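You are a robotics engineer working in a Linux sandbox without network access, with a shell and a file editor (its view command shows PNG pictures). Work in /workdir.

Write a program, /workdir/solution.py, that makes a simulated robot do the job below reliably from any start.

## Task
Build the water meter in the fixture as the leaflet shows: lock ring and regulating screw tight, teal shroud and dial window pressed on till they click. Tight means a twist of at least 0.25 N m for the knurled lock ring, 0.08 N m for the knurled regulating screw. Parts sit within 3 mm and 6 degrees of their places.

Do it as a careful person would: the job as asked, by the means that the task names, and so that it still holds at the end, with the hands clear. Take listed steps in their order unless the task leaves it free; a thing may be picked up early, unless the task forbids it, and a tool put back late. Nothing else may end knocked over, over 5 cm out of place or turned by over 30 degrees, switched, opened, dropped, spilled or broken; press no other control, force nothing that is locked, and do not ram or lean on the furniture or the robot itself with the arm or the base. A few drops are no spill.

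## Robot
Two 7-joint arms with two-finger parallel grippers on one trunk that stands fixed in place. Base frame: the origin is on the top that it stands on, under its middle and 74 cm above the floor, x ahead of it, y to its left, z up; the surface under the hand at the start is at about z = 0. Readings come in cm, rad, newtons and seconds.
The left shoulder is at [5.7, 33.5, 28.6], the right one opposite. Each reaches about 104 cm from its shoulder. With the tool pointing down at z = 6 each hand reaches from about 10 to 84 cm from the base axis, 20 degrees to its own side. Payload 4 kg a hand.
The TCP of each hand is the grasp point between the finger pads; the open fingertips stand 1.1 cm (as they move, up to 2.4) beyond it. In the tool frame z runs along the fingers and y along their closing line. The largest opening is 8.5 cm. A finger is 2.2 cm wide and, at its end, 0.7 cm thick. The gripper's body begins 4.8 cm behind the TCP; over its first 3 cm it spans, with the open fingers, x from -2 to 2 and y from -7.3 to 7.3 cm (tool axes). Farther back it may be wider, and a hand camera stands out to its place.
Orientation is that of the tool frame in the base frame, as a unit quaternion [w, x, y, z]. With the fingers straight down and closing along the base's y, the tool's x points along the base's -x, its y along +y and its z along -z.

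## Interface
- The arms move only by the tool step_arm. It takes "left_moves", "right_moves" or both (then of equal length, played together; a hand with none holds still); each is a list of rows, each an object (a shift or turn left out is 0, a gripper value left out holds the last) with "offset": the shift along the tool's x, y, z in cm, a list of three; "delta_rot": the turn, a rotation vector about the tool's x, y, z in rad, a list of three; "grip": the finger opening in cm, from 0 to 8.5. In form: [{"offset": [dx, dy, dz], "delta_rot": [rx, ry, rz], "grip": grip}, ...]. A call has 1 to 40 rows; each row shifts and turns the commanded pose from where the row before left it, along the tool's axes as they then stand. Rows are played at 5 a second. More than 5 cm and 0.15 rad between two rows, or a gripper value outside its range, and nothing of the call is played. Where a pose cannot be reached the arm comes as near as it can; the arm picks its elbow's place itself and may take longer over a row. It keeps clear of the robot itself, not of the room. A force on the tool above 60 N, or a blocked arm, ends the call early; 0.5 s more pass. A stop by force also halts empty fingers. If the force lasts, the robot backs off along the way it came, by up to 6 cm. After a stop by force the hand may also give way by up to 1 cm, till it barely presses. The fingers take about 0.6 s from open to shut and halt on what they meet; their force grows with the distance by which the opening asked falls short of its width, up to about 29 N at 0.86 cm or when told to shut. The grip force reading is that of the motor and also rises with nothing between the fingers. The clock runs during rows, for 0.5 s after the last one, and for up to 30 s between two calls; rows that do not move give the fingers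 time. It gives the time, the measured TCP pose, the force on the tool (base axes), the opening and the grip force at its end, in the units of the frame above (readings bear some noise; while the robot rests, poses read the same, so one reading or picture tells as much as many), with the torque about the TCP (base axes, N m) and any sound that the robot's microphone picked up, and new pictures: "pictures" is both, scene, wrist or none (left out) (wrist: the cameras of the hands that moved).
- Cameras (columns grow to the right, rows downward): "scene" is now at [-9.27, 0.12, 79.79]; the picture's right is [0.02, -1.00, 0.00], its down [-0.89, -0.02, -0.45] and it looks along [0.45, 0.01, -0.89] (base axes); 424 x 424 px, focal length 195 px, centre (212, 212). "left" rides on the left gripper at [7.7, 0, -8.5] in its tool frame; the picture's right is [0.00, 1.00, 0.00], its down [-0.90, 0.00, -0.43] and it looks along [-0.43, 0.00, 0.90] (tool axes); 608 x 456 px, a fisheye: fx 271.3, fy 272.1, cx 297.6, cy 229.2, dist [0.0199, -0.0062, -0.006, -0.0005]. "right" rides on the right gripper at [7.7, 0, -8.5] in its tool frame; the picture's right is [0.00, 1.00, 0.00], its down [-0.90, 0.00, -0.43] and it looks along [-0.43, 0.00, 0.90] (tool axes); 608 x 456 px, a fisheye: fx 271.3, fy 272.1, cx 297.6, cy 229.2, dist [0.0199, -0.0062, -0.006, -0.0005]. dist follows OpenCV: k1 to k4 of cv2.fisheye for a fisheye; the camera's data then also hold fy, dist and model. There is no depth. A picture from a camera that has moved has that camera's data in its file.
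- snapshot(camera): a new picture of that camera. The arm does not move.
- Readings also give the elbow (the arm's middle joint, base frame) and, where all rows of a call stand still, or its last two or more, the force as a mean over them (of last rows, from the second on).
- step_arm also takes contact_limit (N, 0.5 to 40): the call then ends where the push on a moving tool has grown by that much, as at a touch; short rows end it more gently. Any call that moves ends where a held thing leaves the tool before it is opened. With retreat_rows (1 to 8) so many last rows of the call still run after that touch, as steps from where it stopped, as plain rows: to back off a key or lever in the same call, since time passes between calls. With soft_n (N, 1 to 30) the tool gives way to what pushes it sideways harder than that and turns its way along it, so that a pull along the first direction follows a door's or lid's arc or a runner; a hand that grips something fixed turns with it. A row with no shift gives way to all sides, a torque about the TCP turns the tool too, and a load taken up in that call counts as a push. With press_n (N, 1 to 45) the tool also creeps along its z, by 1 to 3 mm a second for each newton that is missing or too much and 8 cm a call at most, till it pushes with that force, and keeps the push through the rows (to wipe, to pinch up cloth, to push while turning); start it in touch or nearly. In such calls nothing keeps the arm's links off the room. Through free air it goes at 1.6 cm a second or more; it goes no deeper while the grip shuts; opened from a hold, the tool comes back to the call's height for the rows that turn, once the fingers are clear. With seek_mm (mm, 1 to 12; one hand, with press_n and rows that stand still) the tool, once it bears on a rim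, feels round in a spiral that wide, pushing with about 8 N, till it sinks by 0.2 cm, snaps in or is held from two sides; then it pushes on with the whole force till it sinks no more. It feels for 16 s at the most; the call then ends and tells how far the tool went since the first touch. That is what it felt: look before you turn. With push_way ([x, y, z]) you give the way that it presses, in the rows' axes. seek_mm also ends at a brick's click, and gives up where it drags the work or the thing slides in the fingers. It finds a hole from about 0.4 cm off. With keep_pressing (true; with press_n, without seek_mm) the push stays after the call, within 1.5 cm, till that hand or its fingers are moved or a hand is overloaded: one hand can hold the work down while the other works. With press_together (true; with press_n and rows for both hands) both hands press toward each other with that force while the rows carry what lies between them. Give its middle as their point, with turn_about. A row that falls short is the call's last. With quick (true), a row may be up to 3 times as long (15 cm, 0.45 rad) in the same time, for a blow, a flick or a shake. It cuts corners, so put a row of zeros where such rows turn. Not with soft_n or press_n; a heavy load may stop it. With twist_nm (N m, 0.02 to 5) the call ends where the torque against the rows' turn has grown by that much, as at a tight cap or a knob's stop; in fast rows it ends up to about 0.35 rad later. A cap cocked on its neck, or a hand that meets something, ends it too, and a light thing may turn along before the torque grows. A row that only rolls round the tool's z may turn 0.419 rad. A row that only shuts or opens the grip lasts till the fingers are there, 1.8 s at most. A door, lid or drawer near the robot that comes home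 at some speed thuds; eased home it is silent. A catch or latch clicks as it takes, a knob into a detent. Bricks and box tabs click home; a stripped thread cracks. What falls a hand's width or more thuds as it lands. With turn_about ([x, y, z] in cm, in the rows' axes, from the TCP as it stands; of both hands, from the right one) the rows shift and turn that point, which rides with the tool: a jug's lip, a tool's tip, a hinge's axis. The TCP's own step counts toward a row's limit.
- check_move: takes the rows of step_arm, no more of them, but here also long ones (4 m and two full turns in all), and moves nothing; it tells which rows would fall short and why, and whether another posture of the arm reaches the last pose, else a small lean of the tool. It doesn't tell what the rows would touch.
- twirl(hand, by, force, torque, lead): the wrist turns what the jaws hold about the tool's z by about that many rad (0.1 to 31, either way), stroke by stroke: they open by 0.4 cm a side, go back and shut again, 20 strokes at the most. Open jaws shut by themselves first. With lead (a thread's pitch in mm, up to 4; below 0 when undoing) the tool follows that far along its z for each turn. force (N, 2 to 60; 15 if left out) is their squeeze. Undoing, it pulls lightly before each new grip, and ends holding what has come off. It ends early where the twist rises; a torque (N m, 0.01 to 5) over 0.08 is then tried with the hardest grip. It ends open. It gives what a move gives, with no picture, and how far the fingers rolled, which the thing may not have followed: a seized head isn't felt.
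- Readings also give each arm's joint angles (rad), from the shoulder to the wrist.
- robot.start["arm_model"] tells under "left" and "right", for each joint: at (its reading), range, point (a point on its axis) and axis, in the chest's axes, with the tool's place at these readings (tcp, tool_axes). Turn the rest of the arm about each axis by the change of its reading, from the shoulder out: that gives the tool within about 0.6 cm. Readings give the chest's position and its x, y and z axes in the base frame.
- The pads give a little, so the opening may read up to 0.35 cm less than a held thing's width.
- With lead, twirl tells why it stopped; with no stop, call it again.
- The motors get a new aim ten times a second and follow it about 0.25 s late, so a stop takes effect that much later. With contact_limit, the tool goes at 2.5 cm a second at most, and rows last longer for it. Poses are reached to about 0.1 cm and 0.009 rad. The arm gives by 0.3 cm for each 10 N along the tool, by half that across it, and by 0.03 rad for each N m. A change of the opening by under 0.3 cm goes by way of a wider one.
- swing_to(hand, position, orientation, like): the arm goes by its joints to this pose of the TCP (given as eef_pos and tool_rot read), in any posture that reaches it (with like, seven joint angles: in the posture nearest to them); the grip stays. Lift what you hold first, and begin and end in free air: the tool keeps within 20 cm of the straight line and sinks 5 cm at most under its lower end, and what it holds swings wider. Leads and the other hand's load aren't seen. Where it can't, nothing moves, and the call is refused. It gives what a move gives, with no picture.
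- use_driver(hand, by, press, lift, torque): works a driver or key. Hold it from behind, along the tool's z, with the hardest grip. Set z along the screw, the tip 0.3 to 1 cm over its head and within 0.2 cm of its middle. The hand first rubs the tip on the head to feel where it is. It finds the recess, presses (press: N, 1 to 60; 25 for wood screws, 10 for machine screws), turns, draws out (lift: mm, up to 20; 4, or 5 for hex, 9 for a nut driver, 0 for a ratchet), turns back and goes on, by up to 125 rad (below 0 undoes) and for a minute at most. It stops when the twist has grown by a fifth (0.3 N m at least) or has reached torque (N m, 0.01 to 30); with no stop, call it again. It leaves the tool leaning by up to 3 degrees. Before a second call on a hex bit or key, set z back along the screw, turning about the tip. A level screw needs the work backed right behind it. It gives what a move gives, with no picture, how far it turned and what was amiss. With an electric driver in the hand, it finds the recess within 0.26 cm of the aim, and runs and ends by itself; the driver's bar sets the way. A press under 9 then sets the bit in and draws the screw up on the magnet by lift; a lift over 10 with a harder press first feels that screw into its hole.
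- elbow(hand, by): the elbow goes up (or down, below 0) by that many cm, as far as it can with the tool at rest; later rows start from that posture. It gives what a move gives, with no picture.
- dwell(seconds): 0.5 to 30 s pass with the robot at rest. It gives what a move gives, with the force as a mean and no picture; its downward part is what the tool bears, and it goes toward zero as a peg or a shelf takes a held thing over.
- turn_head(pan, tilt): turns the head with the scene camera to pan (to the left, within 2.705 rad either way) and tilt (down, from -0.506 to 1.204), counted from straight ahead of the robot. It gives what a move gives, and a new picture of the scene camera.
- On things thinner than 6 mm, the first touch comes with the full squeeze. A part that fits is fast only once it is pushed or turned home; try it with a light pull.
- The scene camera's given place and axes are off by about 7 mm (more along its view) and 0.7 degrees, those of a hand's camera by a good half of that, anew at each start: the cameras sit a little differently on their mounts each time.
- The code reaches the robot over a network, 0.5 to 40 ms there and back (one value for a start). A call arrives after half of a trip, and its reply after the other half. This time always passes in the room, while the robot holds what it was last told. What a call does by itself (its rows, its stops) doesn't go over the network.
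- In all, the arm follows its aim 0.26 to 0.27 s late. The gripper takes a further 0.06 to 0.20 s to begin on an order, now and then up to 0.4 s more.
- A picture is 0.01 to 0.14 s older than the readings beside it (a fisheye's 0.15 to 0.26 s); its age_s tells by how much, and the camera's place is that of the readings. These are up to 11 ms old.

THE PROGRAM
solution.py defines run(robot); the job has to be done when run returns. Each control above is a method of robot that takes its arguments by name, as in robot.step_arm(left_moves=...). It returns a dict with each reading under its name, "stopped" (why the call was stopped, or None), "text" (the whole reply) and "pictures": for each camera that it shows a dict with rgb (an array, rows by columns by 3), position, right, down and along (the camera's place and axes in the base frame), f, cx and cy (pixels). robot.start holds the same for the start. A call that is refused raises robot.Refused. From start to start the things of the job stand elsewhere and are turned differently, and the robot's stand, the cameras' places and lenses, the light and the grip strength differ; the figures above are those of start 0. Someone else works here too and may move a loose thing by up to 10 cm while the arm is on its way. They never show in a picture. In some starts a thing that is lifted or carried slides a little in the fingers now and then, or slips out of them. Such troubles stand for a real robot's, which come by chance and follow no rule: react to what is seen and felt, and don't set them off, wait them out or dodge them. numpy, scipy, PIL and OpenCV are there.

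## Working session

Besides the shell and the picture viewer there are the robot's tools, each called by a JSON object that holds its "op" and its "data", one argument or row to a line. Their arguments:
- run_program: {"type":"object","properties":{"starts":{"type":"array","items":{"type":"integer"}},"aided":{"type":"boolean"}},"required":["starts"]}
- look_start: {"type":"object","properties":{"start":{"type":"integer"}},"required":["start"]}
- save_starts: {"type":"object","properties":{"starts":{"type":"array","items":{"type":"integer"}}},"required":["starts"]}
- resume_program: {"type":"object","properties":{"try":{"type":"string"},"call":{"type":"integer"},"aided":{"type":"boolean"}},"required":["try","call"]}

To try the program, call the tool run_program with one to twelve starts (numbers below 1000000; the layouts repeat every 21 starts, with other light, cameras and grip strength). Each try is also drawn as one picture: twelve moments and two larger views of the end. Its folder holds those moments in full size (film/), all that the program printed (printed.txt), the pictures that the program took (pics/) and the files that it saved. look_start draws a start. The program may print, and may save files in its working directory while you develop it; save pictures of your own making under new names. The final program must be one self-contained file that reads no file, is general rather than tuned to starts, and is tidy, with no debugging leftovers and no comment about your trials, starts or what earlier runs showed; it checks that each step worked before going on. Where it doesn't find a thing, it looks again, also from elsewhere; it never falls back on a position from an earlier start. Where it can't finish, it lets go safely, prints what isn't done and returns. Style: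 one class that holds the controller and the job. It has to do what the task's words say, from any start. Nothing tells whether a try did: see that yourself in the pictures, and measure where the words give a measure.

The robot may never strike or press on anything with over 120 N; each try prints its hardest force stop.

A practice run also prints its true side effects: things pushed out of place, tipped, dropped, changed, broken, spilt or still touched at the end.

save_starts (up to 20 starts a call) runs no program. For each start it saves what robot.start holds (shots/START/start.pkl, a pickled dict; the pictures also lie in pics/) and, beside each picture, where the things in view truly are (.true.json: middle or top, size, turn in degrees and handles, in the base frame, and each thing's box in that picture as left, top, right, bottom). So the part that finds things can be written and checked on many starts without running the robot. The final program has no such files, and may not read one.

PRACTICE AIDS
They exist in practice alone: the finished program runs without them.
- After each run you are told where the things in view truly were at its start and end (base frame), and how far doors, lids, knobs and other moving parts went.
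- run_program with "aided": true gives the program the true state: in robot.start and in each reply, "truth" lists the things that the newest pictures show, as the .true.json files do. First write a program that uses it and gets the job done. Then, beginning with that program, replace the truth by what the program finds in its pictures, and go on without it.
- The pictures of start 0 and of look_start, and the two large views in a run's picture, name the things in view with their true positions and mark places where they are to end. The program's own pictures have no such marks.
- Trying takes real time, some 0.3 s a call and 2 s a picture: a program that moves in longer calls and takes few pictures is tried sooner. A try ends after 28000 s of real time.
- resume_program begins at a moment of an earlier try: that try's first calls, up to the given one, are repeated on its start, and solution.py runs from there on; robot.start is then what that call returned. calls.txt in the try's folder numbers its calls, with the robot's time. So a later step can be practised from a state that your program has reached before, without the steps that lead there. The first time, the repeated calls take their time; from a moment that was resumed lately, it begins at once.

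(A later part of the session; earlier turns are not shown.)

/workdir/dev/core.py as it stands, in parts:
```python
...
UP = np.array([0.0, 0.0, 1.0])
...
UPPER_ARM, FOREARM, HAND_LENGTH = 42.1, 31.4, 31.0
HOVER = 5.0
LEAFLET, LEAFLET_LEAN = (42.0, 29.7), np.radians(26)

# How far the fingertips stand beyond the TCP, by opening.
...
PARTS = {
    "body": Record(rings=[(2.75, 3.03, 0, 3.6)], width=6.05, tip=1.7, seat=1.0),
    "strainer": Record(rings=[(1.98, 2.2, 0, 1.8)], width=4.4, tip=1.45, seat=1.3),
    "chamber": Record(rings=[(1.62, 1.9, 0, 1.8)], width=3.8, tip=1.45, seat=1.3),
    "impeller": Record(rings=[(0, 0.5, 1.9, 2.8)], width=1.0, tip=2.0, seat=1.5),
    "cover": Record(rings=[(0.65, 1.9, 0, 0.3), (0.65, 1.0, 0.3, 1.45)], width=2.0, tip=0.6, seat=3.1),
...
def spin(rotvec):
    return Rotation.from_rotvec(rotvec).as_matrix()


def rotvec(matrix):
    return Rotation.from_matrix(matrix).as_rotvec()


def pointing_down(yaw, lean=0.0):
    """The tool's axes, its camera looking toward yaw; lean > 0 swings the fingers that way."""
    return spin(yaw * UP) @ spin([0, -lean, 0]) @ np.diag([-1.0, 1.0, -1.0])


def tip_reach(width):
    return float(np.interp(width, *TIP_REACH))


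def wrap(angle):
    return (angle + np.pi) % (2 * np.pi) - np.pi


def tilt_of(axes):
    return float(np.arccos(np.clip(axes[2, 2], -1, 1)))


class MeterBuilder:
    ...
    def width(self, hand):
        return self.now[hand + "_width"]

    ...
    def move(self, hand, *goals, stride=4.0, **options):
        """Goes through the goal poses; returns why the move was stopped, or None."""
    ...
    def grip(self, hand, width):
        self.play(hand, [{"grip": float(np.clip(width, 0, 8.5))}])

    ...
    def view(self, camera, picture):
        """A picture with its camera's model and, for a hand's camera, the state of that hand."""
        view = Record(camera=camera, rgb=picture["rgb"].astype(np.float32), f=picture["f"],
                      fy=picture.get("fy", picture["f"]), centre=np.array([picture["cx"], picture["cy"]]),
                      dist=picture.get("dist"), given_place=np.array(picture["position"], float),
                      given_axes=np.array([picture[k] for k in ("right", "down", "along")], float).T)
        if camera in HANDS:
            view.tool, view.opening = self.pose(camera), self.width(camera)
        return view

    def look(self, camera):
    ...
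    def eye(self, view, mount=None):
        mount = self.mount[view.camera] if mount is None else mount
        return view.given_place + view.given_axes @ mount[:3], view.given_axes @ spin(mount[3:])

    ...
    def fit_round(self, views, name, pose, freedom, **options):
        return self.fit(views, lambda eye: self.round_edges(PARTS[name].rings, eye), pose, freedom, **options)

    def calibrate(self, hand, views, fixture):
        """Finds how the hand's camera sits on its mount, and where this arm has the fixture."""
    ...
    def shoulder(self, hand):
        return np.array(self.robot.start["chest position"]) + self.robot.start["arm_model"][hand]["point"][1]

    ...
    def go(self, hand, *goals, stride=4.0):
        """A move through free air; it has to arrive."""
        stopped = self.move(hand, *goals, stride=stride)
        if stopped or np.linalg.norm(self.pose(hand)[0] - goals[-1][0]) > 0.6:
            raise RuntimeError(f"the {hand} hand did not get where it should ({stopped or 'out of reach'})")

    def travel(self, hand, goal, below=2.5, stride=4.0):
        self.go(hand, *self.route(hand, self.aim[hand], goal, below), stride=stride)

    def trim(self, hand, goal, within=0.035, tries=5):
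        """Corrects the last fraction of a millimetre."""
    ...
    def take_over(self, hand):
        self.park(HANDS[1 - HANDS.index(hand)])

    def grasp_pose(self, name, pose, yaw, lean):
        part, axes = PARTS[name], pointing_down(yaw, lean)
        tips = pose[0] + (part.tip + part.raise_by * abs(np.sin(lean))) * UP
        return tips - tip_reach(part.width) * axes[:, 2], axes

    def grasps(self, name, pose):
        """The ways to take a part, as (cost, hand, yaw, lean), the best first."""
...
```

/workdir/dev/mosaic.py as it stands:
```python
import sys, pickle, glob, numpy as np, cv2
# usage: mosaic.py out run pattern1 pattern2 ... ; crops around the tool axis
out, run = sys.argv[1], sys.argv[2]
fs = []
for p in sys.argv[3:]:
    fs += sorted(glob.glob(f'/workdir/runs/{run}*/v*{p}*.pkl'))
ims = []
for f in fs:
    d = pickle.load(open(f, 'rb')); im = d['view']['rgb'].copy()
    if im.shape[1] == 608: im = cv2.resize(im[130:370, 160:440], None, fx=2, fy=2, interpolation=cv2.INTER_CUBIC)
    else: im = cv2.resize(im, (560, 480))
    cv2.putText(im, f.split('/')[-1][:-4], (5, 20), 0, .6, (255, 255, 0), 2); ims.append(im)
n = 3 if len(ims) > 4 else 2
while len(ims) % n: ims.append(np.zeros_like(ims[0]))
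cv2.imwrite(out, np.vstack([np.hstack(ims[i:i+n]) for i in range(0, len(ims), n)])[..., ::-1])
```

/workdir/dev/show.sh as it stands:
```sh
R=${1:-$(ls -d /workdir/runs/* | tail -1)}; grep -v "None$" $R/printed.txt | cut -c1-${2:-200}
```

```bash
cd /workdir; cut -c1-140 runs/012_start0/printed.txt | head -72
```

```text
zero
  cmd [0. 0. 0.] err [0.11 0.13 0.08] rot [-0.387  0.099 -0.111] [ 0.244  0.569 -0.927  2.066  0.632  0.813  2.089]
  cmd [0. 0. 0.] err [-0.02  0.11  0.09] rot [-0.387  0.099 -0.111] [ 0.246  0.569 -0.927  2.068  0.632  0.812  2.087]
  cmd [0. 0. 0.] err [-0.01  0.12  0.1 ] rot [-0.387  0.099 -0.111] [ 0.246  0.569 -0.927  2.068  0.632  0.812  2.087]
  cmd [0. 0. 0.] err [-0.01  0.12  0.09] rot [-0.387  0.099 -0.111] [ 0.246  0.569 -0.927  2.068  0.632  0.812  2.087]
small x
  cmd [0.02 0.   0.  ] err [-0.01  0.03  0.  ] rot [-0.387  0.099 -0.111] [ 0.25   0.571 -0.925  2.068  0.635  0.81   2.084]
  cmd [0.04 0.   0.  ] err [ 0.07  0.02 -0.04] rot [-0.387  0.099 -0.111] [ 0.25   0.572 -0.923  2.065  0.635  0.812  2.086]
  cmd [0.06 0.   0.  ] err [ 0.04  0.02 -0.05] rot [-0.387  0.099 -0.111] [ 0.25   0.572 -0.923  2.065  0.635  0.812  2.086]
  cmd [0.08 0.   0.  ] err [ 0.02  0.02 -0.04] rot [-0.387  0.099 -0.111] [ 0.25   0.572 -0.923  2.065  0.635  0.812  2.086]
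  cmd [0.1 0.  0. ] err [ 0.    0.02 -0.04] rot [-0.387  0.099 -0.111] [ 0.25   0.572 -0.923  2.065  0.635  0.812  2.086]
  cmd [0.12 0.   0.  ] err [-0.01 -0.09 -0.03] rot [-0.387  0.099 -0.111] [ 0.253  0.574 -0.923  2.063  0.635  0.812  2.084]
  cmd [0.14 0.   0.  ] err [ 0.08 -0.1   0.07] rot [-0.387  0.099 -0.111] [ 0.25   0.574 -0.925  2.059  0.634  0.817  2.089]
  cmd [0.16 0.   0.  ] err [ 0.06 -0.09 -0.06] rot [-0.387  0.099 -0.111] [ 0.251  0.576 -0.922  2.061  0.637  0.813  2.087]
  cmd [0.18 0.   0.  ] err [ 0.01 -0.09  0.05] rot [-0.387  0.099 -0.111] [ 0.25   0.574 -0.925  2.059  0.634  0.815  2.087]
  cmd [0.2 0.  0. ] err [-0.01 -0.09  0.04] rot [-0.387  0.099 -0.111] [ 0.25   0.574 -0.925  2.059  0.634  0.815  2.087]
  cmd [0.22 0.   0.  ] err [-0.03 -0.09  0.04] rot [-0.387  0.099 -0.111] [ 0.25   0.574 -0.925  2.059  0.634  0.815  2.087]
  cmd [0.24 0.   0.  ] err [ 0.05 -0.08 -0.06] rot [-0.387  0.099 -0.111] [ 0.25   0.576 -0.922  2.059  0.637  0.813  2.089]
  cmd [0.22 0.   0.  ] err [ 0.07 -0.08 -0.06] rot [-0.387  0.099 -0.111] [ 0.25   0.576 -0.922  2.059  0.637  0.813  2.087]
  cmd [0.2 0.  0. ] err [-0.01 -0.09  0.04] rot [-0.387  0.099 -0.111] [ 0.25   0.574 -0.925  2.061  0.634  0.815  2.087]
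  cmd [0.18 0.   0.  ] err [ 0.03  0.03 -0.08] rot [-0.387  0.099 -0.111] [ 0.248  0.574 -0.923  2.065  0.637  0.812  2.087]
  cmd [0.16 0.   0.  ] err [ 0.05  0.01 -0.07] rot [-0.387  0.099 -0.111] [ 0.248  0.574 -0.923  2.065  0.637  0.812  2.087]
  cmd [0.14 0.   0.  ] err [ 0.06 -0.08 -0.05] rot [-0.387  0.099 -0.111] [ 0.251  0.576 -0.922  2.061  0.637  0.813  2.086]
  cmd [0.12 0.   0.  ] err [-0.03 -0.11 -0.06] rot [-0.387  0.099 -0.111] [ 0.253  0.574 -0.922  2.063  0.637  0.812  2.082]
  cmd [0.1 0.  0. ] err [ 0.   -0.11 -0.06] rot [-0.387  0.099 -0.111] [ 0.253  0.574 -0.923  2.063  0.637  0.812  2.084]
  cmd [0.08 0.   0.  ] err [ 0.02 -0.11 -0.06] rot [-0.387  0.099 -0.111] [ 0.253  0.574 -0.923  2.063  0.637  0.812  2.084]
  cmd [0.06 0.   0.  ] err [ 0.04 -0.11 -0.06] rot [-0.387  0.099 -0.111] [ 0.253  0.574 -0.923  2.063  0.637  0.812  2.084]
  cmd [0.04 0.   0.  ] err [ 0.06 -0.11 -0.06] rot [-0.387  0.099 -0.111] [ 0.253  0.574 -0.923  2.063  0.637  0.812  2.084]
  cmd [0.02 0.   0.  ] err [-0.03 -0.08  0.04] rot [-0.387  0.099 -0.111] [ 0.253  0.572 -0.925  2.065  0.634  0.813  2.082]
  cmd [0. 0. 0.] err [ 0.   -0.08  0.04] rot [-0.387  0.099 -0.111] [ 0.253  0.572 -0.925  2.065  0.634  0.813  2.082]
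small y
  cmd [0.   0.02 0.  ] err [-0.02 -0.01  0.02] rot [-0.387  0.099 -0.111] [ 0.25   0.571 -0.925  2.066  0.634  0.812  2.084]
  cmd [0.   0.04 0.  ] err [-0.02 -0.04  0.03] rot [-0.387  0.099 -0.111] [ 0.25   0.571 -0.925  2.066  0.634  0.812  2.084]
  cmd [0.   0.06 0.  ] err [-0.02 -0.06  0.02] rot [-0.387  0.099 -0.111] [ 0.25   0.571 -0.925  2.066  0.634  0.812  2.084]
  cmd [0.   0.08 0.  ] err [-0.02 -0.08  0.02] rot [-0.387  0.099 -0.111] [ 0.25   0.571 -0.925  2.066  0.634  0.812  2.084]
  cmd [0.  0.1 0. ] err [-0.02 -0.1   0.02] rot [-0.387  0.099 -0.111] [ 0.25   0.571 -0.925  2.066  0.634  0.812  2.084]
  cmd [0.   0.12 0.  ] err [ 0.09 -0.11  0.02] rot [-0.387  0.099 -0.111] [ 0.248  0.572 -0.925  2.065  0.634  0.813  2.086]
  cmd [0.   0.14 0.  ] err [-0.02 -0.02  0.02] rot [-0.387  0.099 -0.111] [ 0.248  0.569 -0.927  2.07   0.634  0.81   2.086]
  cmd [0.   0.16 0.  ] err [-0.02 -0.05  0.03] rot [-0.387  0.099 -0.111] [ 0.248  0.569 -0.927  2.068  0.634  0.81   2.086]
  cmd [0.   0.18 0.  ] err [-0.02 -0.07  0.02] rot [-0.387  0.099 -0.111] [ 0.248  0.569 -0.927  2.068  0.634  0.81   2.086]
  cmd [0.  0.2 0. ] err [-0.02 -0.09  0.03] rot [-0.387  0.099 -0.111] [ 0.248  0.569 -0.927  2.068  0.634  0.81   2.086]
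  cmd [0.   0.18 0.  ] err [-0.02 -0.07  0.03] rot [-0.387  0.099 -0.111] [ 0.248  0.569 -0.927  2.068  0.634  0.81   2.086]
  cmd [0.   0.16 0.  ] err [-0.02 -0.05  0.03] rot [-0.387  0.099 -0.111] [ 0.248  0.569 -0.927  2.068  0.634  0.81   2.086]
  cmd [0.   0.14 0.  ] err [-0.02 -0.03  0.03] rot [-0.387  0.099 -0.111] [ 0.248  0.569 -0.927  2.068  0.634  0.81   2.086]
  cmd [0.   0.12 0.  ] err [-0.02 -0.01  0.02] rot [-0.387  0.099 -0.111] [ 0.248  0.569 -0.927  2.068  0.634  0.81   2.086]
  cmd [0.  0.1 0. ] err [-0.02  0.01  0.03] rot [-0.387  0.099 -0.111] [ 0.248  0.569 -0.927  2.068  0.634  0.81   2.086]
  cmd [0.   0.08 0.  ] err [-0.02 -0.08  0.01] rot [-0.387  0.099 -0.111] [ 0.251  0.571 -0.925  2.066  0.634  0.812  2.084]
  cmd [0.   0.06 0.  ] err [-0.02 -0.05  0.01] rot [-0.387  0.099 -0.111] [ 0.25   0.571 -0.925  2.066  0.634  0.812  2.084]
  cmd [0.   0.04 0.  ] err [-0.01 -0.14 -0.01] rot [-0.387  0.099 -0.111] [ 0.253  0.572 -0.925  2.065  0.635  0.813  2.082]
  cmd [0.   0.02 0.  ] err [-0.02 -0.12 -0.12] rot [-0.387  0.099 -0.111] [ 0.257  0.574 -0.922  2.065  0.637  0.81   2.08 ]
  cmd [0. 0. 0.] err [-0.01 -0.1  -0.01] rot [-0.387  0.099 -0.111] [ 0.253  0.572 -0.925  2.065  0.635  0.812  2.082]
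down
  cmd [ 0.   0.  -0.2] err [ 0.01  0.   -0.03] rot [-0.387  0.099 -0.111] [ 0.255  0.576 -0.92   2.068  0.641  0.806  2.079]
  cmd [ 0.   0.  -0.4] err [ 0.05 -0.04  0.03] rot [-0.387  0.099 -0.111] [ 0.258  0.578 -0.916  2.07   0.644  0.803  2.075]
  cmd [ 0.   0.  -0.6] err [ 0.06 -0.02 -0.03] rot [-0.387  0.099 -0.111] [ 0.262  0.583 -0.911  2.073  0.651  0.796  2.07 ]
  cmd [ 0.   0.  -0.8] err [ 0.04 -0.04 -0.05] rot [-0.387  0.099 -0.111] [ 0.267  0.586 -0.906  2.075  0.656  0.789  2.065]
  cmd [ 0.  0. -1.] err [ 0.03 -0.03  0.05] rot [-0.387  0.099 -0.111] [ 0.269  0.588 -0.902  2.077  0.66   0.787  2.063]
  cmd [ 0.   0.  -1.2] err [ 0.05 -0.02  0.01] rot [-0.387  0.099 -0.111] [ 0.272  0.593 -0.897  2.079  0.665  0.782  2.058]
  cmd [ 0.   0.  -1.4] err [-0.05 -0.05 -0.01] rot [-0.387  0.099 -0.111] [ 0.279  0.597 -0.892  2.084  0.672  0.775  2.051]
  cmd [ 0.   0.  -1.6] err [-0.02 -0.04 -0.06] rot [-0.387  0.099 -0.111] [ 0.283  0.6   -0.885  2.086  0.679  0.768  2.046]
  cmd [ 0.   0.  -1.8] err [ 0.02 -0.04  0.01] rot [-0.387  0.099 -0.111] [ 0.286  0.604 -0.881  2.087  0.682  0.764  2.042]
  cmd [ 0.  0. -2.] err [ 0.02 -0.05 -0.03] rot [-0.387  0.099 -0.111] [ 0.29   0.609 -0.876  2.089  0.688  0.757  2.037]
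  cmd [0. 0. 0.] err [ 0.11 -0.03 -0.01] rot [-0.387  0.099 -0.111] [ 0.25   0.574 -0.927  2.065  0.637  0.812  2.084]
  cmd [ 0.   0.  -0.2] err [ 0.09 -0.02 -0.06] rot [-0.387  0.099 -0.111] [ 0.253  0.578 -0.922  2.066  0.642  0.808  2.079]
  cmd [ 0.   0.  -0.4] err [ 0.08 -0.02 -0.09] rot [-0.387  0.099 -0.111] [ 0.258  0.583 -0.915  2.07   0.649  0.801  2.072]
  cmd [ 0.   0.  -0.6] err [ 0.05 -0.02  0.02] rot [-0.387  0.099 -0.111] [ 0.26   0.583 -0.913  2.072  0.651  0.798  2.07 ]
  cmd [ 0.   0.  -0.8] err [ 0.06 -0.05 -0.  ] rot [-0.387  0.099 -0.111] [ 0.265  0.588 -0.908  2.073  0.656  0.792  2.065]
  cmd [ 0.  0. -1.] err [ 0.06 -0.04 -0.02] rot [-0.387  0.099 -0.111] [ 0.269  0.592 -0.902  2.077  0.663  0.785  2.059]
  cmd [ 0.   0.  -1.2] err [ 0.05 -0.13 -0.05] rot [-0.387  0.099 -0.111] [ 0.276  0.597 -0.897  2.077  0.668  0.782  2.053]
  cmd [ 0.   0.  -1.4] err [ 0.07 -0.13 -0.08] rot [-0.387  0.099 -0.111] [ 0.279  0.6   -0.892  2.08   0.675  0.775  2.049]
  cmd [ 0.   0.  -1.6] err [ 0.08 -0.02 -0.01] rot [-0.387  0.099 -0.111] [ 0.279  0.602 -0.888  2.084  0.679  0.771  2.047]
  cmd [ 0.   0.  -1.8] err [ 0.1  -0.08 -0.05] rot [-0.387  0.099 -0.111] [ 0.284  0.606 -0.883  2.086  0.684  0.764  2.042]
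```

```bash
cd /workdir; cat > /tmp/a.py <<'EOF'
import pickle, glob, numpy as np
from scipy.spatial.transform import Rotation as Ro
np.set_printoptions(precision=3, suppress=True, linewidth=200)
for f in sorted(glob.glob('runs/011*/v*.pkl')):
    v = pickle.load(open(f,'rb'))['view']; p, A = v['tool']
    M = A.T @ v['given_axes']
    Rc = v['given_axes']
    if 'M0' not in globals(): M0 = M
    print(f[-22:], v['camera'], A.T @ (v['given_place'] - p), Ro.from_matrix(M @ M0.T).as_rotvec()*100, v['given_place'])
EOF
python3 /tmp/a.py; cat start0/pics/000_left.json
```

```text
11_start0/v001_cal.pkl left [ 7.627 -0.095 -8.556] [ 0. -0.  0.] [19.77  5.24 23.45]
11_start0/v002_cal.pkl left [ 7.629  0.028 -8.583] [ 0.213 -0.015  0.25 ] [25.01  8.46 18.6 ]
11_start0/v003_cal.pkl left [ 7.598 -0.016 -8.586] [ 0.12  -0.113  0.184] [22.93 11.04 16.62]
11_start0/v004_cal.pkl left [ 7.656 -0.049 -8.529] [ 0.157 -0.123  0.294] [18.1   3.68 15.37]
11_start0/v005_cal.pkl left [ 7.734 -0.034 -8.567] [ 0.044 -0.025  0.334] [24.63 -2.23 16.63]
11_start0/v006_cal.pkl right [ 7.631  0.084 -8.52 ] [ 0.118 -0.016  0.237] [19.98  3.67 23.55]
11_start0/v007_cal.pkl right [ 7.588  0.005 -8.577] [0.055 0.048 0.043] [25.53  1.37 18.59]
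11_start0/v008_cal.pkl right [ 7.586 -0.003 -8.522] [ 0.003 -0.224  0.135] [23.79 -1.49 16.59]
11_start0/v009_cal.pkl right [ 7.624  0.112 -8.512] [ 0.216 -0.039  0.063] [17.93  4.94 15.36]
11_start0/v010_cal.pkl right [ 7.74   0.04  -8.497] [ 0.09  -0.221  0.081] [23.68 11.75 16.5 ]
t0/v011_body_above.pkl right [ 7.572  0.088 -8.525] [ 0.107 -0.096  0.276] [14.85 28.92 17.14]
rt0/v012_body_grip.pkl right [ 7.628  0.075 -8.52 ] [ 0.104 -0.059  0.239] [15.06 29.07 12.13]
t0/v013_body_hover.pkl right [ 7.58   0.032 -8.55 ] [ 0.143 -0.001  0.151] [22.3  -0.16 22.2 ]
rt0/v014_body_down.pkl right [ 7.594  0.018 -8.53 ] [ 0.069 -0.012  0.13 ] [22.28 -0.32 13.63]
rt0/v015_body_done.pkl right [ 7.601  0.016 -8.514] [-0.043 -0.206  0.187] [25.14  2.35 19.13]
016_strainer_above.pkl left [ 7.701 -0.061 -8.548] [ 0.122 -0.209  0.268] [27.91 15.83 17.45]
v017_strainer_grip.pkl left [ 7.686 -0.045 -8.54 ] [ 0.135 -0.065  0.271] [27.93 15.92 12.21]
018_strainer_hover.pkl left [ 7.612  0.004 -8.559] [ 0.222 -0.139  0.081] [20.74  8.64 22.41]
v019_strainer_down.pkl left [ 7.645 -0.039 -8.503] [ 0.116 -0.198  0.19 ] [20.8   8.73 15.32]
v020_strainer_done.pkl left [ 7.652 -0.031 -8.575] [ 0.205 -0.026  0.18 ] [24.31  6.84 19.08]
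v021_chamber_above.pkl left [ 7.676 -0.087 -8.54 ] [ 0.081 -0.049  0.129] [28.65 21.84 17.23]
/v022_chamber_grip.pkl left [ 7.697 -0.065 -8.55 ] [ 0.023 -0.031  0.265] [28.91 21.86 12.2 ]
v023_chamber_hover.pkl left [ 7.618 -0.04  -8.554] [ 0.012 -0.021  0.223] [20.82  8.66 22.39]
/v024_chamber_down.pkl left [ 7.616 -0.077 -8.56 ] [-0.05  -0.041  0.103] [20.74  8.67 15.21]
/v025_chamber_done.pkl left [ 7.631 -0.051 -8.57 ] [-0.008 -0.112  0.092] [24.17  6.74 19.11]
026_impeller_above.pkl left [ 7.732 -0.082 -8.556] [-0.028 -0.168  0.038] [30.33 28.15 18.04]
v027_impeller_grip.pkl left [ 7.717 -0.069 -8.526] [-0.048 -0.166  0.052] [30.31 28.12 12.96]
028_impeller_hover.pkl left [ 7.61  -0.048 -8.582] [0.063 0.082 0.165] [20.85  8.52 22.99]
v029_impeller_down.pkl left [ 7.606 -0.03  -8.561] [ 0.098 -0.036  0.288] [20.86  8.58 16.17]
v030_impeller_done.pkl left [ 7.583 -0.046 -8.549] [0.026 0.021 0.026] [24.37  6.75 19.07]
0/v031_cover_above.pkl left [ 7.709 -0.056 -8.514] [ 0.118 -0.242  0.158] [35.78 14.33 16.48]
t0/v032_cover_grip.pkl left [ 7.695 -0.061 -8.549] [ 0.066 -0.038  0.098] [35.93 14.2  11.54]
0/v033_cover_hover.pkl left [ 7.651 -0.044 -8.563] [ 0.037 -0.01   0.168] [20.62  8.9  21.84]
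t0/v034_cover_down.pkl left [ 7.586 -0.049 -8.537] [ 0.163 -0.055  0.218] [20.63  8.58 16.42]
t0/v035_cover_done.pkl left [ 7.623 -0.024 -8.557] [ 0.181 -0.164  0.209] [24.18  6.73 19.27]
t0/v036_seal_above.pkl left [ 7.726 -0.047 -8.552] [-0.112 -0.187  0.072] [40.76 26.08 16.24]
rt0/v037_seal_grip.pkl left [ 7.739 -0.045 -8.537] [ 0.03  -0.087  0.191] [40.79 25.98 11.33]
{"position": [39.84, 26.29, 43.34], "right": [-0.0006, 1.0, 0.0006], "down": [0.9029, 0.0002, 0.4298], "along": [0.4298, 0.0008, -0.9029], "f": 271.3, "cx": 297.6, "cy": 229.2, "fy": 272.1, "dist": [0.0199, -0.0062, -0.006, -0.0005], "model": "fisheye", "age_s": 0.19}
```

```bash
cd /workdir; cat > /tmp/a.py <<'EOF'
import pickle, glob, numpy as np
np.set_printoptions(precision=3, suppress=True, linewidth=200)
for cam in ('left','right'):
    M=[];y=[];ax=[]
    for f in sorted(glob.glob('runs/011*/v*.pkl')):
        v = pickle.load(open(f,'rb'))['view']; p, A = v['tool']
        if v['camera']!=cam: continue
        M.append(np.c_[A, np.eye(3)]); y.append(v['given_place']-p); ax.append(A.T@v['given_axes'])
    M=np.vstack(M); y=np.concatenate(y); x=np.linalg.lstsq(M,y,rcond=None)[0]
    print(cam,x,(M@x-y).reshape(-1,3).std(0)); print(np.mean(ax,0))
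EOF
python3 /tmp/a.py; python3 - <<'EOF'
import pickle, numpy as np
from scipy.spatial.transform import Rotation as Ro
np.set_printoptions(precision=3, suppress=True, linewidth=200)
for s in range(8):
    d = pickle.load(open(f'/workdir/shots/{s}/start.pkl','rb'))
    o=[]
    for h in ('left','right'):
        w,x,y,z = d[h+'_tool_rot']; A = Ro.from_quat([x,y,z,w]).as_matrix(); pic=d['pictures'][h]
        o += [A.T@(np.array(pic['position'])-d[h+'_eef_pos']), A.T@pic['along'], np.array(d['arm_model'][h]['tcp'])+d['chest position']-d[h+'_eef_pos']]
    print(s,*o)
EOF
```

```text
left [ 7.683  0.008 -8.508  0.034 -0.071  0.043] [0.018 0.018 0.018]
[[-0.001 -0.903 -0.43 ]
 [ 1.    -0.    -0.   ]
 [ 0.    -0.43   0.903]]
right [ 7.679 -0.016 -8.485  0.035  0.102  0.039] [0.013 0.019 0.014]
[[-0.    -0.903 -0.43 ]
 [ 1.    -0.    -0.   ]
 [ 0.    -0.43   0.903]]
0 [ 7.67  -0.053 -8.54 ] [-0.43  -0.001  0.903] [ 0.01 -0.02 -0.02] [ 7.623  0.09  -8.535] [-0.43  -0.001  0.903] [-0.01 -0.02 -0.01]
1 [ 7.72   0.115 -8.58 ] [-0.432 -0.001  0.902] [ 0.01 -0.03 -0.  ] [ 7.77 -0.13 -8.58] [-0.432  0.     0.902] [-0.01 -0.03 -0.  ]
2 [ 7.66 -0.08 -8.58] [-0.431  0.001  0.902] [ 0.   -0.01  0.01] [ 7.63  0.15 -8.53] [-0.431  0.002  0.902] [0.   0.02 0.02]
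3 [ 7.76   0.096 -8.61 ] [-0.431 -0.001  0.902] [ 0.01  0.02 -0.01] [ 7.73 -0.14 -8.55] [-0.43   0.     0.903] [0.   0.02 0.  ]
4 [ 7.58  0.09 -8.44] [-0.43   0.     0.903] [ 0.01 -0.01 -0.02] [ 7.84 -0.02 -8.57] [-0.431  0.     0.902] [-0.04  0.    0.03]
5 [ 7.77  -0.034 -8.56 ] [-0.43   0.     0.903] [-0.01 -0.02 -0.03] [ 7.543 -0.05  -8.565] [-0.429  0.001  0.903] [-0.02 -0.02 -0.03]
6 [ 7.63 -0.07 -8.6 ] [-0.43  -0.001  0.903] [0.   0.01 0.02] [ 7.67  0.17 -8.55] [-0.431 -0.001  0.902] [-0.01 -0.01  0.  ]
7 [ 7.59 -0.07 -8.57] [-0.432 -0.001  0.902] [ 0.   -0.02 -0.01] [ 7.71  0.13 -8.56] [-0.432 -0.001  0.902] [-0.02 -0.02  0.  ]
```

```bash
cd /workdir; bash dev/show.sh runs/011_start0 | head -14
```

```text
[22] calibrated left [-0.19 -0.38  0.4 ] [ 0.11  0.31 -0.07] [27.53  4.93  0.06 -1.57  0.11] 0.179
left [27.53  4.93  0.06] 0.986922406277245
[49] calibrated right [-0.13 -0.2   0.29] [ 0.27  0.29 -0.69] [27.54  5.1   0.03 -1.57  0.19] 0.241
right [27.54  5.1   0.03] 0.9910873440285205
body [(np.float64(3.73), 'right', 22, 0), (np.float64(4.04), 'right', -68, 0), (np.float64(4.19), 'right', 37, 0), (np.float64(4.51), 'right', 97, 0)]
body fit [22.1  31.88  0.  ] 0.6108108108108108
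[61] trim 3 [ 0.03 -0.03 -0.07]
body width 6.09 in hand [0.08 0.07 3.61] 0.4550561797752809
body in hand now [-0.09  0.1   3.6 ] 1.4051460125331208 0.5754189944134078 w 6.09
  fixture [ 0.01 -0.02  0.03] 0.6293103448275862
[75] trim 4 [-0.06 -0.09 -0.05]
[81] move right [27.64  5.1   4.04] miss [ 0.03 -0.07  1.06] [ 0.    0.   -0.37] F [-0.1, -0.1, -2.5] stopped in row 24 (right hand): the force on the tool change
body part at [ 0.03 -0.07  1.46] tips 3.2251999999999996 [-0.1, -0.1, -2.5]
body TRUTH [27.5, 5.0, 2.8] [1.0, 4.6] 0 -91.0
```

```bash
cd /workdir; python3 - <<'EOF'
s = open('dev/core.py').read()
s = s.replace('''            view.tool, view.opening = self.pose(camera), self.width(camera)
''', '''            view.tool, view.opening = self.pose(camera), self.width(camera)
            view.given_place = view.tool[0] + view.given_axes @ CAMERA_PLACE
''')
s = s.replace('''HOVER = 5.0
''', '''HOVER = 5.0
CAMERA_PLACE = (0.0, -3.3, -11.0)  # of a hand's camera, from the TCP, in the camera's own axes
''')
s = s.replace('tip=1.45, seat=1.3', 'tip=1.45, seat=1.5')
open('dev/core.py', 'w').write(s)
EOF
cat > dev/dbg.py <<'EOF'


import pickle, glob
np.set_printoptions(precision=2, suppress=True, linewidth=220)
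KEY = dict(body='meter body', strainer='strainer', chamber='measuring chamber', impeller='impeller', cover='chamber cover', seal='seal ring', plate='sealing plate', shield='shield ring', lock='lock ring', register='register', shroud='shroud', window='window', screw='screw', leaflet='leaflet')
class Proxy:
    def __init__(self, robot): self._r = robot; self.calls = 0; self.truth = {}; self.start = robot.start; self.Refused = robot.Refused; self.absorb(robot.start)
    def absorb(self, r):
        for t in r.get('truth') or []:
            for k, v in KEY.items():
                if v in t['name']: self.truth[k] = t
    def __getattr__(self, name):
        f = getattr(self._r, name)
        def call(**k):
            self.calls += 1; r = f(**k); self.absorb(r)
            extra = [l for l in r['text'].split('\n') if l and not l.startswith(('time', 'left_', 'right_', 'chest', 'head', 'stopped', 'every row'))]
            if extra and name != 'snapshot': print('   >>', self.calls, name, extra)
            return r
        return call
class Dbg(MeterBuilder):
    count = 0
    def __init__(self, robot):
        super().__init__(Proxy(robot))
    @property
    def truth(self): return self.robot.truth
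    def log(self, *words):
        print(f"[{self.now['time']:.0f} #{self.robot.calls}]", *[(round(float(w), 3) if isinstance(w, float) else w[:70] if isinstance(w, str) and w.startswith('stopped') else w) for w in words])
    def look(self, camera, tag=''):
        v = super().look(camera); self.count += 1
        d = dict(vars(v)); d['rgb'] = d['rgb'].astype(np.uint8)
        pickle.dump(dict(view=d, mount=self.mount, truth=dict(self.truth), tag=tag), open(f'v{self.count:03d}_{tag}.pkl', 'wb'))
        return v
    def checkpoint(self, tag):
        d = {k: v for k, v in vars(self).items() if k not in ('robot', 'now')}
        pickle.dump((d, self.robot.calls, self.robot.truth, {k: v for k, v in self.robot.start.items() if k != 'pictures'}), open(f'state_{tag}.pkl', 'wb'))
        print('CHECKPOINT', tag, self.robot.calls)
    def restore(self, run, tag):
        d, self.robot.calls, self.robot.truth, self.robot.start = pickle.load(open(glob.glob(f'/workdir/runs/{run}*/state_{tag}.pkl')[0], 'rb'))
        vars(self).update(d)
EOF
cat > dev/t9.py <<'EOF'
class T(Dbg):
    def setup(self):
        b = self
        b.fixture = (np.array([27.5, 5, 0.]), spin(-np.pi / 2 * UP))
        t = b.truth['leaflet']; A = spin(np.radians(t['yaw']) * UP)
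        b.leaflet = (np.array([*t['centre'][:2], 0]) - 9.65 * A[:, 1], A)
        b.fix = {}
    def refresh(self, names):
        for k in names:
            t = self.truth[k]
            self.loose[k] = (np.array([*t['centre'][:2], t['foot_top_z'][0] if k in ('seal', 'screw') else 0.]), spin(np.radians(t['yaw']) * UP))
    def cal(self, hand):
        b = self; b.take_over(hand); views = []
        F = b.fixture; d = F[0] - b.shoulder(hand); az = np.arctan2(d[1], d[0]); sd = 1 if hand == 'right' else -1
        for roll, lean, z in [(-50, 0, 15), (0, -20, 8), (0, 0, 8), (-60, 15, 9), (-120, 0, 8)]:
            b.travel(hand, (F[0] + z * UP, pointing_down(az + sd * np.radians(roll), np.radians(lean))), below=1)
            views.append(b.look(hand, 'cal'))
        b.fix[hand], share = b.calibrate(hand, views, F)
        print(hand, b.fix[hand][0], share)
    def pick(self, name, force=0):
        b = self; part = PARTS[name]; pose = b.loose[name]
        G = b.grasps(name, pose); print(name, [(round(float(c), 2), h, round(np.degrees(wrap(y))), round(np.degrees(l))) for c, h, y, l in G[:4]])
        if name == 'seal': G = [g for g in G if abs(np.cos(g[2])) < 0.2] if False else [g for g in G if abs(np.sin(g[2])) > 0.95]
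        _, hand, yaw, lean = G[0]
        b.take_over(hand); b.active = hand
        p, R = b.grasp_pose(name, pose, yaw, lean)
        b.grip(hand, 8.5)
        b.travel(hand, (p + HOVER * UP, R))
        pose, share = b.fit_round([b.look(hand, name + '_above')], name, pose, (.5, .5, 0, 0, 0, 0))
        print(name, 'fit', pose[0], share, b.truth[name]['centre'])
        p, R = b.grasp_pose(name, pose, yaw, lean)
        b.grip(hand, part.width + 1.2)
        b.go(hand, (p + 0.6 * UP, R), stride=1.5)
        b.move(hand, (p, R), stride=0.3, contact_limit=5)
        b.trim(hand, (p, R), within=0.05)
        b.grip(hand, part.width - force if force else 0)
        pose, share = b.fit_round([b.look(hand, name + '_grip')], name, pose, (.5, .5, 0, 0, 0, 0))
        p, A = b.pose(hand); off = A.T @ (pose[0] - p)
        print(name, 'width', b.width(hand), b.now[hand + '_grasp_force'], 'in hand', off, share)
        del b.loose[name]
        b.go(hand, (p + 1.5 * UP, R), stride=0.5)
        return hand, yaw, lean, off, A.T @ pose[1]
    def bring(self, name, held, yaw2, spot=0.0):
        b = self; part = PARTS[name]; hand, yaw, lean, off, rel = held
        R2 = pointing_down(yaw2, lean); goal = b.fixture[0] + b.fixture[1][:, 0] * spot
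        def at(z): return (goal + z * UP - R2 @ off, R2)
        b.travel(hand, at(max(b.tower, 4.6) + 2.5), below=off[2], stride=3)
        v = b.look(hand, name + '_hover')
        p, A = b.pose(hand)
        q, share = b.fit_round([v], name, (p + A @ off, A @ rel), (.5, .5, .3, .1, .1, 0))
        print(name, 'in hand now', A.T @ (q[0] - p), np.degrees(tilt_of(q[1])), share, 'w', b.width(hand))
        return at
    def lower(self, name, held, at, entry, z):
        b = self; hand, off = held[0], held[3]
        b.go(hand, at(entry + 1.5), stride=2)
        for k, nudge in enumerate([(0, 0), (0, 0), (.08, 0), (-.08, 0), (0, .08), (0, -.08)]):
            def an(z): return at(z)[0] + (*nudge, 0), at(z)[1]
            b.move(hand, an(entry + 0.3), stride=0.4, contact_limit=6)
            b.trim(hand, an(entry + 0.3), within=0.05, tries=3)
            b.move(hand, an(z - 0.6), stride=0.1, contact_limit=3)
            p, A = b.pose(hand); print(name, 'part at', p + A @ off - b.fixture[0], 'tips', p[2] - tip_reach(b.width(hand)), b.now[hand + '_force'])
            if (p + A @ off)[2] < entry - 0.2: break
        b.look(hand, name + '_down')
    def leave(self, name, hand):
        b = self; p, R = b.aim[hand]
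        b.move(hand, (p + 0.06 * UP, R))
        b.grip(hand, b.width(hand) + 0.5)
        b.go(hand, (p + 3 * UP, R), stride=1)
        b.grip(hand, 8.5)
        b.go(hand, (p * [1, 1, 0] + (b.tower + 6) * UP - 4 * R[:, 0] * [1, 1, 0], R))
        b.look(hand, name + '_done')
        print(name, 'TRUTH', b.truth[name]['centre'], b.truth[name]['foot_top_z'], b.truth[name]['tilt'], b.truth[name]['yaw'])
        b.checkpoint(name)
EOF
cat > dev/r1.py <<'EOF'
def run(robot):
    b = T(robot); b.setup(); b.refresh(PARTS)
    for h in ('left', 'right'): b.cal(h)
    b.fixture = ((b.fix['left'][0] + b.fix['right'][0]) / 2 * (1, 1, 0), b.fix['left'][1]); b.checkpoint('cal')
    h = b.pick('body')
    at = b.bring('body', h, rotvec(b.fixture[1])[2] + h[1] - np.radians(-113))
    b.lower('body', h, at, 3.2, 1.0); b.tower = 4.6; b.leave('body', h[0])
    for name, entry in (('strainer', 3.3), ('chamber', 3.3), ('impeller', 3.3), ('cover', 4.4), ('seal', 4.9), ('plate', 4.7), ('shield', 5.0)):
        h = b.pick(name, 0.4 if name == 'seal' else 0)
        at = b.bring(name, h, -0.5 if h[0] == 'left' else 0.5)
        b.lower(name, h, at, entry, PARTS[name].seat); b.leave(name, h[0])
EOF
cat dev/core.py dev/dbg.py dev/t9.py dev/r1.py > solution.py
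```

```text
(no output)
```

{"op": "run_program", "data": {
  "starts": [0],
  "aided": true
}}

```text
start 0: the program ran to its end; ended at 379 s after 316 calls; force stops 0; side effects: none; picture: runs/013_start0/film.png
truly, at the start (base frame, cm): brass meter body middle [22.0, 31.8, 1.8], turned -113.0 degrees; blue strainer ring middle [35.0, 18.9, 0.9], turned -53.0 degrees; black measuring chamber middle [34.9, 26.6, 0.9], turned -83.0 degrees; white impeller middle [35.3, 34.0, 1.4], turned -101.0 degrees; orange chamber cover middle [42.7, 17.8, 0.7], turned -93.0 degrees; red seal ring middle [41.9, 33.7, 1.0], turned -99.0 degrees; brass sealing plate middle [19.2, -11.2, 0.7], turned -78.0 degrees; steel shield ring middle [22.2, -22.2, 0.5], turned -79.0 degrees; dial register middle [37.7, -4.0, 1.6], turned -96.0 degrees; knurled lock ring middle [33.4, -31.2, 1.1], turned -78.0 degrees; teal shroud middle [30.9, -12.1, 1.4], turned -93.0 degrees; white dial window middle [49.2, -12.0, 0.7], turned -64.0 degrees; knurled regulating screw middle [42.0, -24.0, 1.8], turned -90.0 degrees; leaflet middle [57.7, 18.2, 13.3], turned -91.0 degrees
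truly, at the end (base frame, cm): brass meter body middle [27.5, 5.0, 2.8], turned -90.0 degrees; brass sealing plate middle [27.4, 5.1, 4.4], turned -61.0 degrees; steel shield ring middle [27.5, 5.1, 4.5], turned -73.0 degrees; dial register middle [37.7, -4.0, 1.6], turned -96.0 degrees; knurled lock ring middle [33.4, -31.2, 1.1], turned -78.0 degrees; teal shroud middle [30.9, -12.1, 1.4], turned -93.0 degrees; white dial window middle [49.2, -12.0, 0.7], turned -64.0 degrees; knurled regulating screw middle [42.0, -24.0, 1.8], turned -90.0 degrees; leaflet middle [57.7, 18.2, 13.3], turned -91.0 degrees
2 [-0.03 -0.03 -0.  ]
   >> 295 step_arm ["left joints allow a turn about the tool's z of: [1.222, -6.109]"]
shield width 4.06 28.5 in hand [-0.02 -0.01  2.78] 0.5905511811023622
   >> 298 step_arm ["left joints allow a turn about the tool's z of: [1.222, -6.109]"]
[360 #298] move left [ 22.2  -22.19   4.28] miss [-0.01 -0.02  0.1 ] [-0.06 -0.19 -0.14] F [0.2, -0.4, -0.6] None
   >> 299 step_arm ["left joints allow a turn about the tool's z of: [1.571, -6.283]"]
[364 #299] move left [27.49  5.03  9.88] miss [-0.07  0.05 -0.04] [ 0.63 -0.78  0.08] F [0.5, 0.3, -0.8] None
shield in hand now [-0.12 -0.01  2.9 ] 1.1315292857436323 0.7086614173228346 w 4.06
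   >> 302 step_arm ["left joints allow a turn about the tool's z of: [1.571, -6.283]"]
[365 #302] move left [27.49  5.03  9.28] miss [-0.05  0.07 -0.08] [-0.29 -0.34  0.08] F [-0.1, -0.2, 0.1] None
   >> 303 step_arm ["left joints allow a turn about the tool's z of: [1.571, -6.283]"]
[366 #303] move left [27.49  5.03  8.08] miss [-0.06  0.04  0.01] [-0.39  0.1   0.08] F [0.1, 0.4, -0.9] None
   >> 304 step_arm ["left joints allow a turn about the tool's z of: [1.571, -6.283]"]
   >> 305 step_arm ["left joints allow a turn about the tool's z of: [1.571, -6.283]"]
   >> 306 step_arm ["left joints allow a turn about the tool's z of: [1.571, -6.283]"]
[369 #306] trim 2 [0.05 0.07 0.04]
   >> 307 step_arm ["left joints allow a turn about the tool's z of: [1.571, -6.283]"]
[372 #307] move left [27.49  5.03  6.08] miss [-0.03  0.06  0.76] [-0.39  0.1   0.08] F [0.6, -0.1, 1.4] stopped in row 15 (left hand): the force on the tool changed by as muc
shield part at [-0.03  0.05  4.06] tips 4.5896 [0.6, -0.1, 1.4]
   >> 310 step_arm ["left joints allow a turn about the tool's z of: [1.571, -6.283]"]
[374 #310] move left [27.46  5.09  6.9 ] miss [0.06 0.   0.03] [0. 0. 0.] F [0.4, 0.2, -0.3] None
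   >> 311 step_arm ["left joints allow a turn about the tool's z of: [1.571, -6.283]"]
   >> 312 step_arm ["left joints allow a turn about the tool's z of: [1.571, -6.283]"]
[376 #312] move left [27.46  5.09  9.84] miss [-0.15 -0.02 -0.03] [-0.05 -0.19  0.19] F [-0.3, 0.2, -0.1] None
   >> 313 step_arm ["left joints allow a turn about the tool's z of: [1.571, -6.283]"]
   >> 314 step_arm ["left joints allow a turn about the tool's z of: [1.396, -6.283]"]
[378 #314] move left [30.97  3.18 10.6 ] miss [ 0.01  0.12 -0.08] [0.24 0.14 0.19] F [0.0, 0.5, 0.1] None
shield TRUTH [27.5, 5.1, 4.5] [4.0, 5.0] 0 -73.0
CHECKPOINT shield 316
```

```bash
cd /workdir; sed -i "s/if l and not l.startswith/if l and 'joints allow' not in l and not l.startswith/" dev/dbg.py; bash dev/show.sh | grep -v "joints allow" | grep -v trim; python3 dev/mosaic.py /tmp/m.png 013 impeller_d cover_d seal_g seal_d plate_done shield_done
```

```text
[22 #16] calibrated left [-0.15 -0.41  0.46] [ 0.    0.22 -0.04] [27.5   5.01 -0.04 -1.57  0.13] 0.217
left [27.5   5.01 -0.04] 0.9730434782608696
[49 #32] calibrated right [-0.11 -0.12  0.31] [ 0.4   0.22 -0.56] [27.5   5.01  0.04 -1.57  0.19] 0.232
right [27.5   5.01  0.04] 0.9830810329474622
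CHECKPOINT cal 32
body [(3.73, 'right', 22, 0), (4.04, 'right', -68, 0), (4.19, 'right', 37, 0), (4.51, 'right', 97, 0)]
body fit [22.05 31.79  0.  ] 0.5837837837837838 [22.0, 31.8, 1.8]
body width 6.08 28.6 in hand [0.04 0.01 3.61] 0.4463276836158192
body in hand now [-0.1   0.06  3.65] 1.1083894443324835 0.5363128491620112 w 6.08
[78 #54] move right [27.54  5.03  4.01] miss [0.08 0.1  1.06] [ 0.18  0.08 -0.21] F [-0.6, -0.2, -3.2] stopped in row 23 (right hand): the force on the tool changed by as mu
body part at [0.08 0.11 1.46] tips 3.1924 [-0.6, -0.2, -3.2]
body TRUTH [27.5, 5.0, 2.8] [1.0, 4.6] 0 -91.0
CHECKPOINT body 63
strainer [(0.31, 'left', 22, 0), (0.34, 'left', 7, 0), (0.37, 'left', 37, 0), (0.39, 'left', -8, 0)]
strainer fit [34.96 18.93  0.  ] 0.96 [35.0, 18.9, 0.9]
strainer width 4.33 28.9 in hand [-0.02 -0.02  3.67] 0.7536231884057971
strainer in hand now [-0.13  0.01  3.74] 1.8510376567432107 0.7608695652173914 w 4.33
[117 #86] move left [27.49  5.03  4.57] miss [ 0.02 -0.    2.25] [-0.05 -0.19 -0.3 ] F [0.6, 0.0, 1.7] stopped in row 7 (left hand): the force on the tool changed by as much
strainer part at [ 0.02 -0.    3.15] tips 4.6128 [0.6, 0.0, 1.7]
[120 #88] move left [27.49  5.03  4.57] miss [-0.03 -0.01  2.25] [0.   0.   0.52] F [1.2, -0.8, 0.3] stopped in row 7 (left hand): the force on the tool changed by as much
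strainer part at [-0.03 -0.01  3.15] tips 4.6128 [1.2, -0.8, 0.3]
[122 #90] move left [27.57  5.03  4.57] miss [0.07 0.02 2.42] [ 0.   0.  -0.3] F [-0.4, 0.2, 0.5] stopped in row 5 (left hand): the force on the tool changed by as much
strainer part at [0.15 0.02 3.32] tips 4.7828 [-0.4, 0.2, 0.5]
[125 #92] move left [27.41  5.03  4.57] miss [-0.01 -0.    2.24] [ 0.   0.  -0.3] F [0.0, 0.4, 0.1] stopped in row 7 (left hand): the force on the tool changed by as much
strainer part at [-0.09 -0.    3.14] tips 4.6028 [0.0, 0.4, 0.1]
[130 #97] move left [27.49  5.11  4.57] miss [0.03 0.05 2.34] [0.   0.   0.71] F [-0.7, 0.2, -0.9] stopped in row 7 (left hand): the force on the tool changed by as much
strainer part at [0.03 0.13 3.24] tips 4.7028 [-0.7, 0.2, -0.9]
[133 #99] move left [27.49  4.95  4.57] miss [0.02 0.06 2.35] [ 0.19 -0.05 -0.3 ] F [0.7, -0.7, 0.6] stopped in row 7 (left hand): the force on the tool changed by as much
strainer part at [ 0.02 -0.01  3.25] tips 4.7128 [0.7, -0.7, 0.6]
strainer TRUTH [27.5, 5.0, 2.4] [1.5, 3.3] 0 -106.0
CHECKPOINT strainer 108
chamber [(0.02, 'left', 37, 0), (0.03, 'left', 22, 0), (0.07, 'left', 52, 0), (0.08, 'left', 7, 0)]
chamber fit [34.9  26.59  0.  ] 0.8222222222222222 [34.9, 26.6, 0.9]
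chamber width 3.71 28.9 in hand [ 0.02 -0.01  3.78] 0.7096774193548387
chamber in hand now [-0.1  -0.04  3.86] 1.8132547476739012 0.6290322580645161 w 3.71
[164 #129] move left [27.52  5.01  4.68] miss [-0.07  0.04  2.04] [ 0.34 -0.29  0.08] F [1.1, 0.5, -0.3] stopped in row 10 (left hand): the force on the tool changed by as muc
chamber part at [-0.06  0.06  2.94] tips 4.4338999999999995 [1.1, 0.5, -0.3]
chamber TRUTH [27.4, 5.0, 2.4] [1.5, 3.3] 0 -152.0
CHECKPOINT chamber 138
impeller [(0.01, 'left', 49, 0), (0.04, 'left', 34, 0), (0.07, 'left', 64, 0), (0.09, 'left', 19, 0)]
impeller fit [35.24 33.97  0.  ] 0.8863636363636364 [35.3, 34.0, 1.4]
impeller width 0.98 28.7 in hand [0.09 0.01 4.33] 0.9090909090909091
impeller in hand now [0.2  0.   4.24] 1.1108558244987226 0.7575757575757576 w 0.98
[201 #163] move left [27.57  4.96  5.23] miss [-0.03 -0.02  0.89] [-0.05 -0.19 -0.11] F [-0.2, -0.1, 0.5] stopped in row 21 (left hand): the force on the tool changed by as muc
impeller part at [-0.02 -0.02  1.79] tips 3.6904 [-0.2, -0.1, 0.5]
impeller TRUTH [27.6, 4.9, 3.2] [1.8, 4.6] 0 -179.0
CHECKPOINT impeller 172
cover [(0.02, 'left', 27, 0), (0.03, 'left', 12, 0), (0.07, 'left', 42, 0), (0.08, 'left', -3, 0)]
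cover fit [42.77 17.86  0.  ] 0.5741935483870968 [42.7, 17.8, 0.7]
cover width 1.89 29.1 in hand [0.03 0.   3.06] 0.3541666666666667
cover in hand now [-0.2   0.01  3.23] 3.8985369769035216 0.71 w 1.89
[236 #197] move left [27.53  4.99  5.56] miss [-0.08  0.11  0.47] [-0.1  -0.39  0.47] F [0.2, -0.2, 0.5] stopped in row 18 (left hand): the force on the tool changed by as muc
cover part at [-0.07  0.11  2.97] tips 3.6178 [0.2, -0.2, 0.5]
cover TRUTH [27.3, 5.1, 3.7] [3.0, 4.5] 0 -147.0
CHECKPOINT cover 206
seal [(0.02, 'left', 51, 0), (0.03, 'left', 36, 0), (0.07, 'left', 66, 0), (0.08, 'left', 21, 0)]
seal fit [41.86 33.65  0.8 ] 0.6842105263157895 [41.9, 33.7, 1.0]
seal width 5.18 7.8 in hand [-0.07 -0.01  1.92] 0.5286624203821656
seal in hand now [-0.07  0.01  2.  ] 2.3858920048054366 0.7452229299363057 w 5.18
[270 #228] move left [27.44  5.05  4.62] miss [-0.02 -0.01  2.05] [-0.1  -0.39 -0.55] F [1.1, 0.2, 0.0] stopped in row 6 (left hand): the force on the tool changed by as much
seal part at [-0.01 -0.01  4.75] tips 4.606 [1.1, 0.2, 0.0]
[274 #231] move left [27.44  5.05  4.62] miss [-0.03 -0.02  2.08] [-0.24  0.68  0.47] F [-0.7, 0.1, 0.1] stopped in row 7 (left hand): the force on the tool changed by as much
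seal part at [-0.04 -0.02  4.78] tips 4.636 [-0.7, 0.1, 0.1]
[279 #236] move left [27.52  5.05  4.62] miss [ 0.03 -0.01  2.06] [-0.05 -0.19  0.47] F [1.0, 0.2, 0.8] stopped in row 6 (left hand): the force on the tool changed by as much
seal part at [ 0.11 -0.01  4.76] tips 4.616 [1.0, 0.2, 0.8]
[282 #238] move left [27.36  5.05  4.62] miss [-0.    0.    2.06] [-0.05 -0.19 -0.55] F [-0.1, 0.4, 1.0] stopped in row 7 (left hand): the force on the tool changed by as much
seal part at [-0.08  0.    4.76] tips 4.616 [-0.1, 0.4, 1.0]
[285 #240] move left [27.44  5.13  4.62] miss [-0.03 -0.03  2.06] [ 0.24  0.14 -0.11] F [0.1, 0.5, 0.7] stopped in row 7 (left hand): the force on the tool changed by as much
seal part at [-0.03  0.06  4.76] tips 4.616 [0.1, 0.5, 0.7]
[289 #244] move left [27.44  4.97  4.62] miss [-0.07  0.    2.05] [ 0.24  0.14 -0.11] F [0.0, -0.2, 0.8] stopped in row 7 (left hand): the force on the tool changed by as much
seal part at [-0.07 -0.07  4.75] tips 4.606 [0.0, -0.2, 0.8]
seal TRUTH [27.5, 5.0, 3.6] [3.4, 3.7] 0 151.0
CHECKPOINT seal 253
plate [(0.31, 'right', 12, 0), (0.34, 'right', 27, 0), (0.36, 'right', -3, 0), (0.4, 'right', 42, 0)]
plate fit [ 19.28 -11.21   0.  ] 0.5067567567567568 [19.2, -11.2, 0.7]
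plate width 2.73 28.5 in hand [ 0.06 -0.03  3.01] 0.5855855855855856
plate in hand now [0.05 0.03 3.04] 3.6817989076617685 0.5321100917431193 w 2.73
[329 #275] move right [27.54  5.06  6.01] miss [-0.04 -0.    0.7 ] [0.  0.  0.3] F [0.3, -0.5, 0.5] stopped in row 16 (right hand): the force on the tool changed by as mu
plate part at [-0.04 -0.    3.7 ] tips 4.3438 [0.3, -0.5, 0.5]
plate TRUTH [27.4, 5.0, 4.4] [3.7, 5.0] 0 -61.0
CHECKPOINT plate 284
shield [(1.2, 'left', -34, 0), (1.22, 'left', -19, 0), (1.26, 'left', -49, 0), (1.28, 'left', -4, 0)]
shield fit [ 22.24 -22.16   0.  ] 0.7867647058823529 [22.2, -22.2, 0.5]
shield width 4.06 28.5 in hand [-0.02 -0.01  2.78] 0.5905511811023622
shield in hand now [-0.12 -0.01  2.9 ] 1.1315292857436323 0.7086614173228346 w 4.06
[372 #307] move left [27.49  5.03  6.08] miss [-0.03  0.06  0.76] [-0.39  0.1   0.08] F [0.6, -0.1, 1.4] stopped in row 15 (left hand): the force on the tool changed by as muc
shield part at [-0.03  0.05  4.06] tips 4.5896 [0.6, -0.1, 1.4]
shield TRUTH [27.5, 5.1, 4.5] [4.0, 5.0] 0 -73.0
CHECKPOINT shield 316
```

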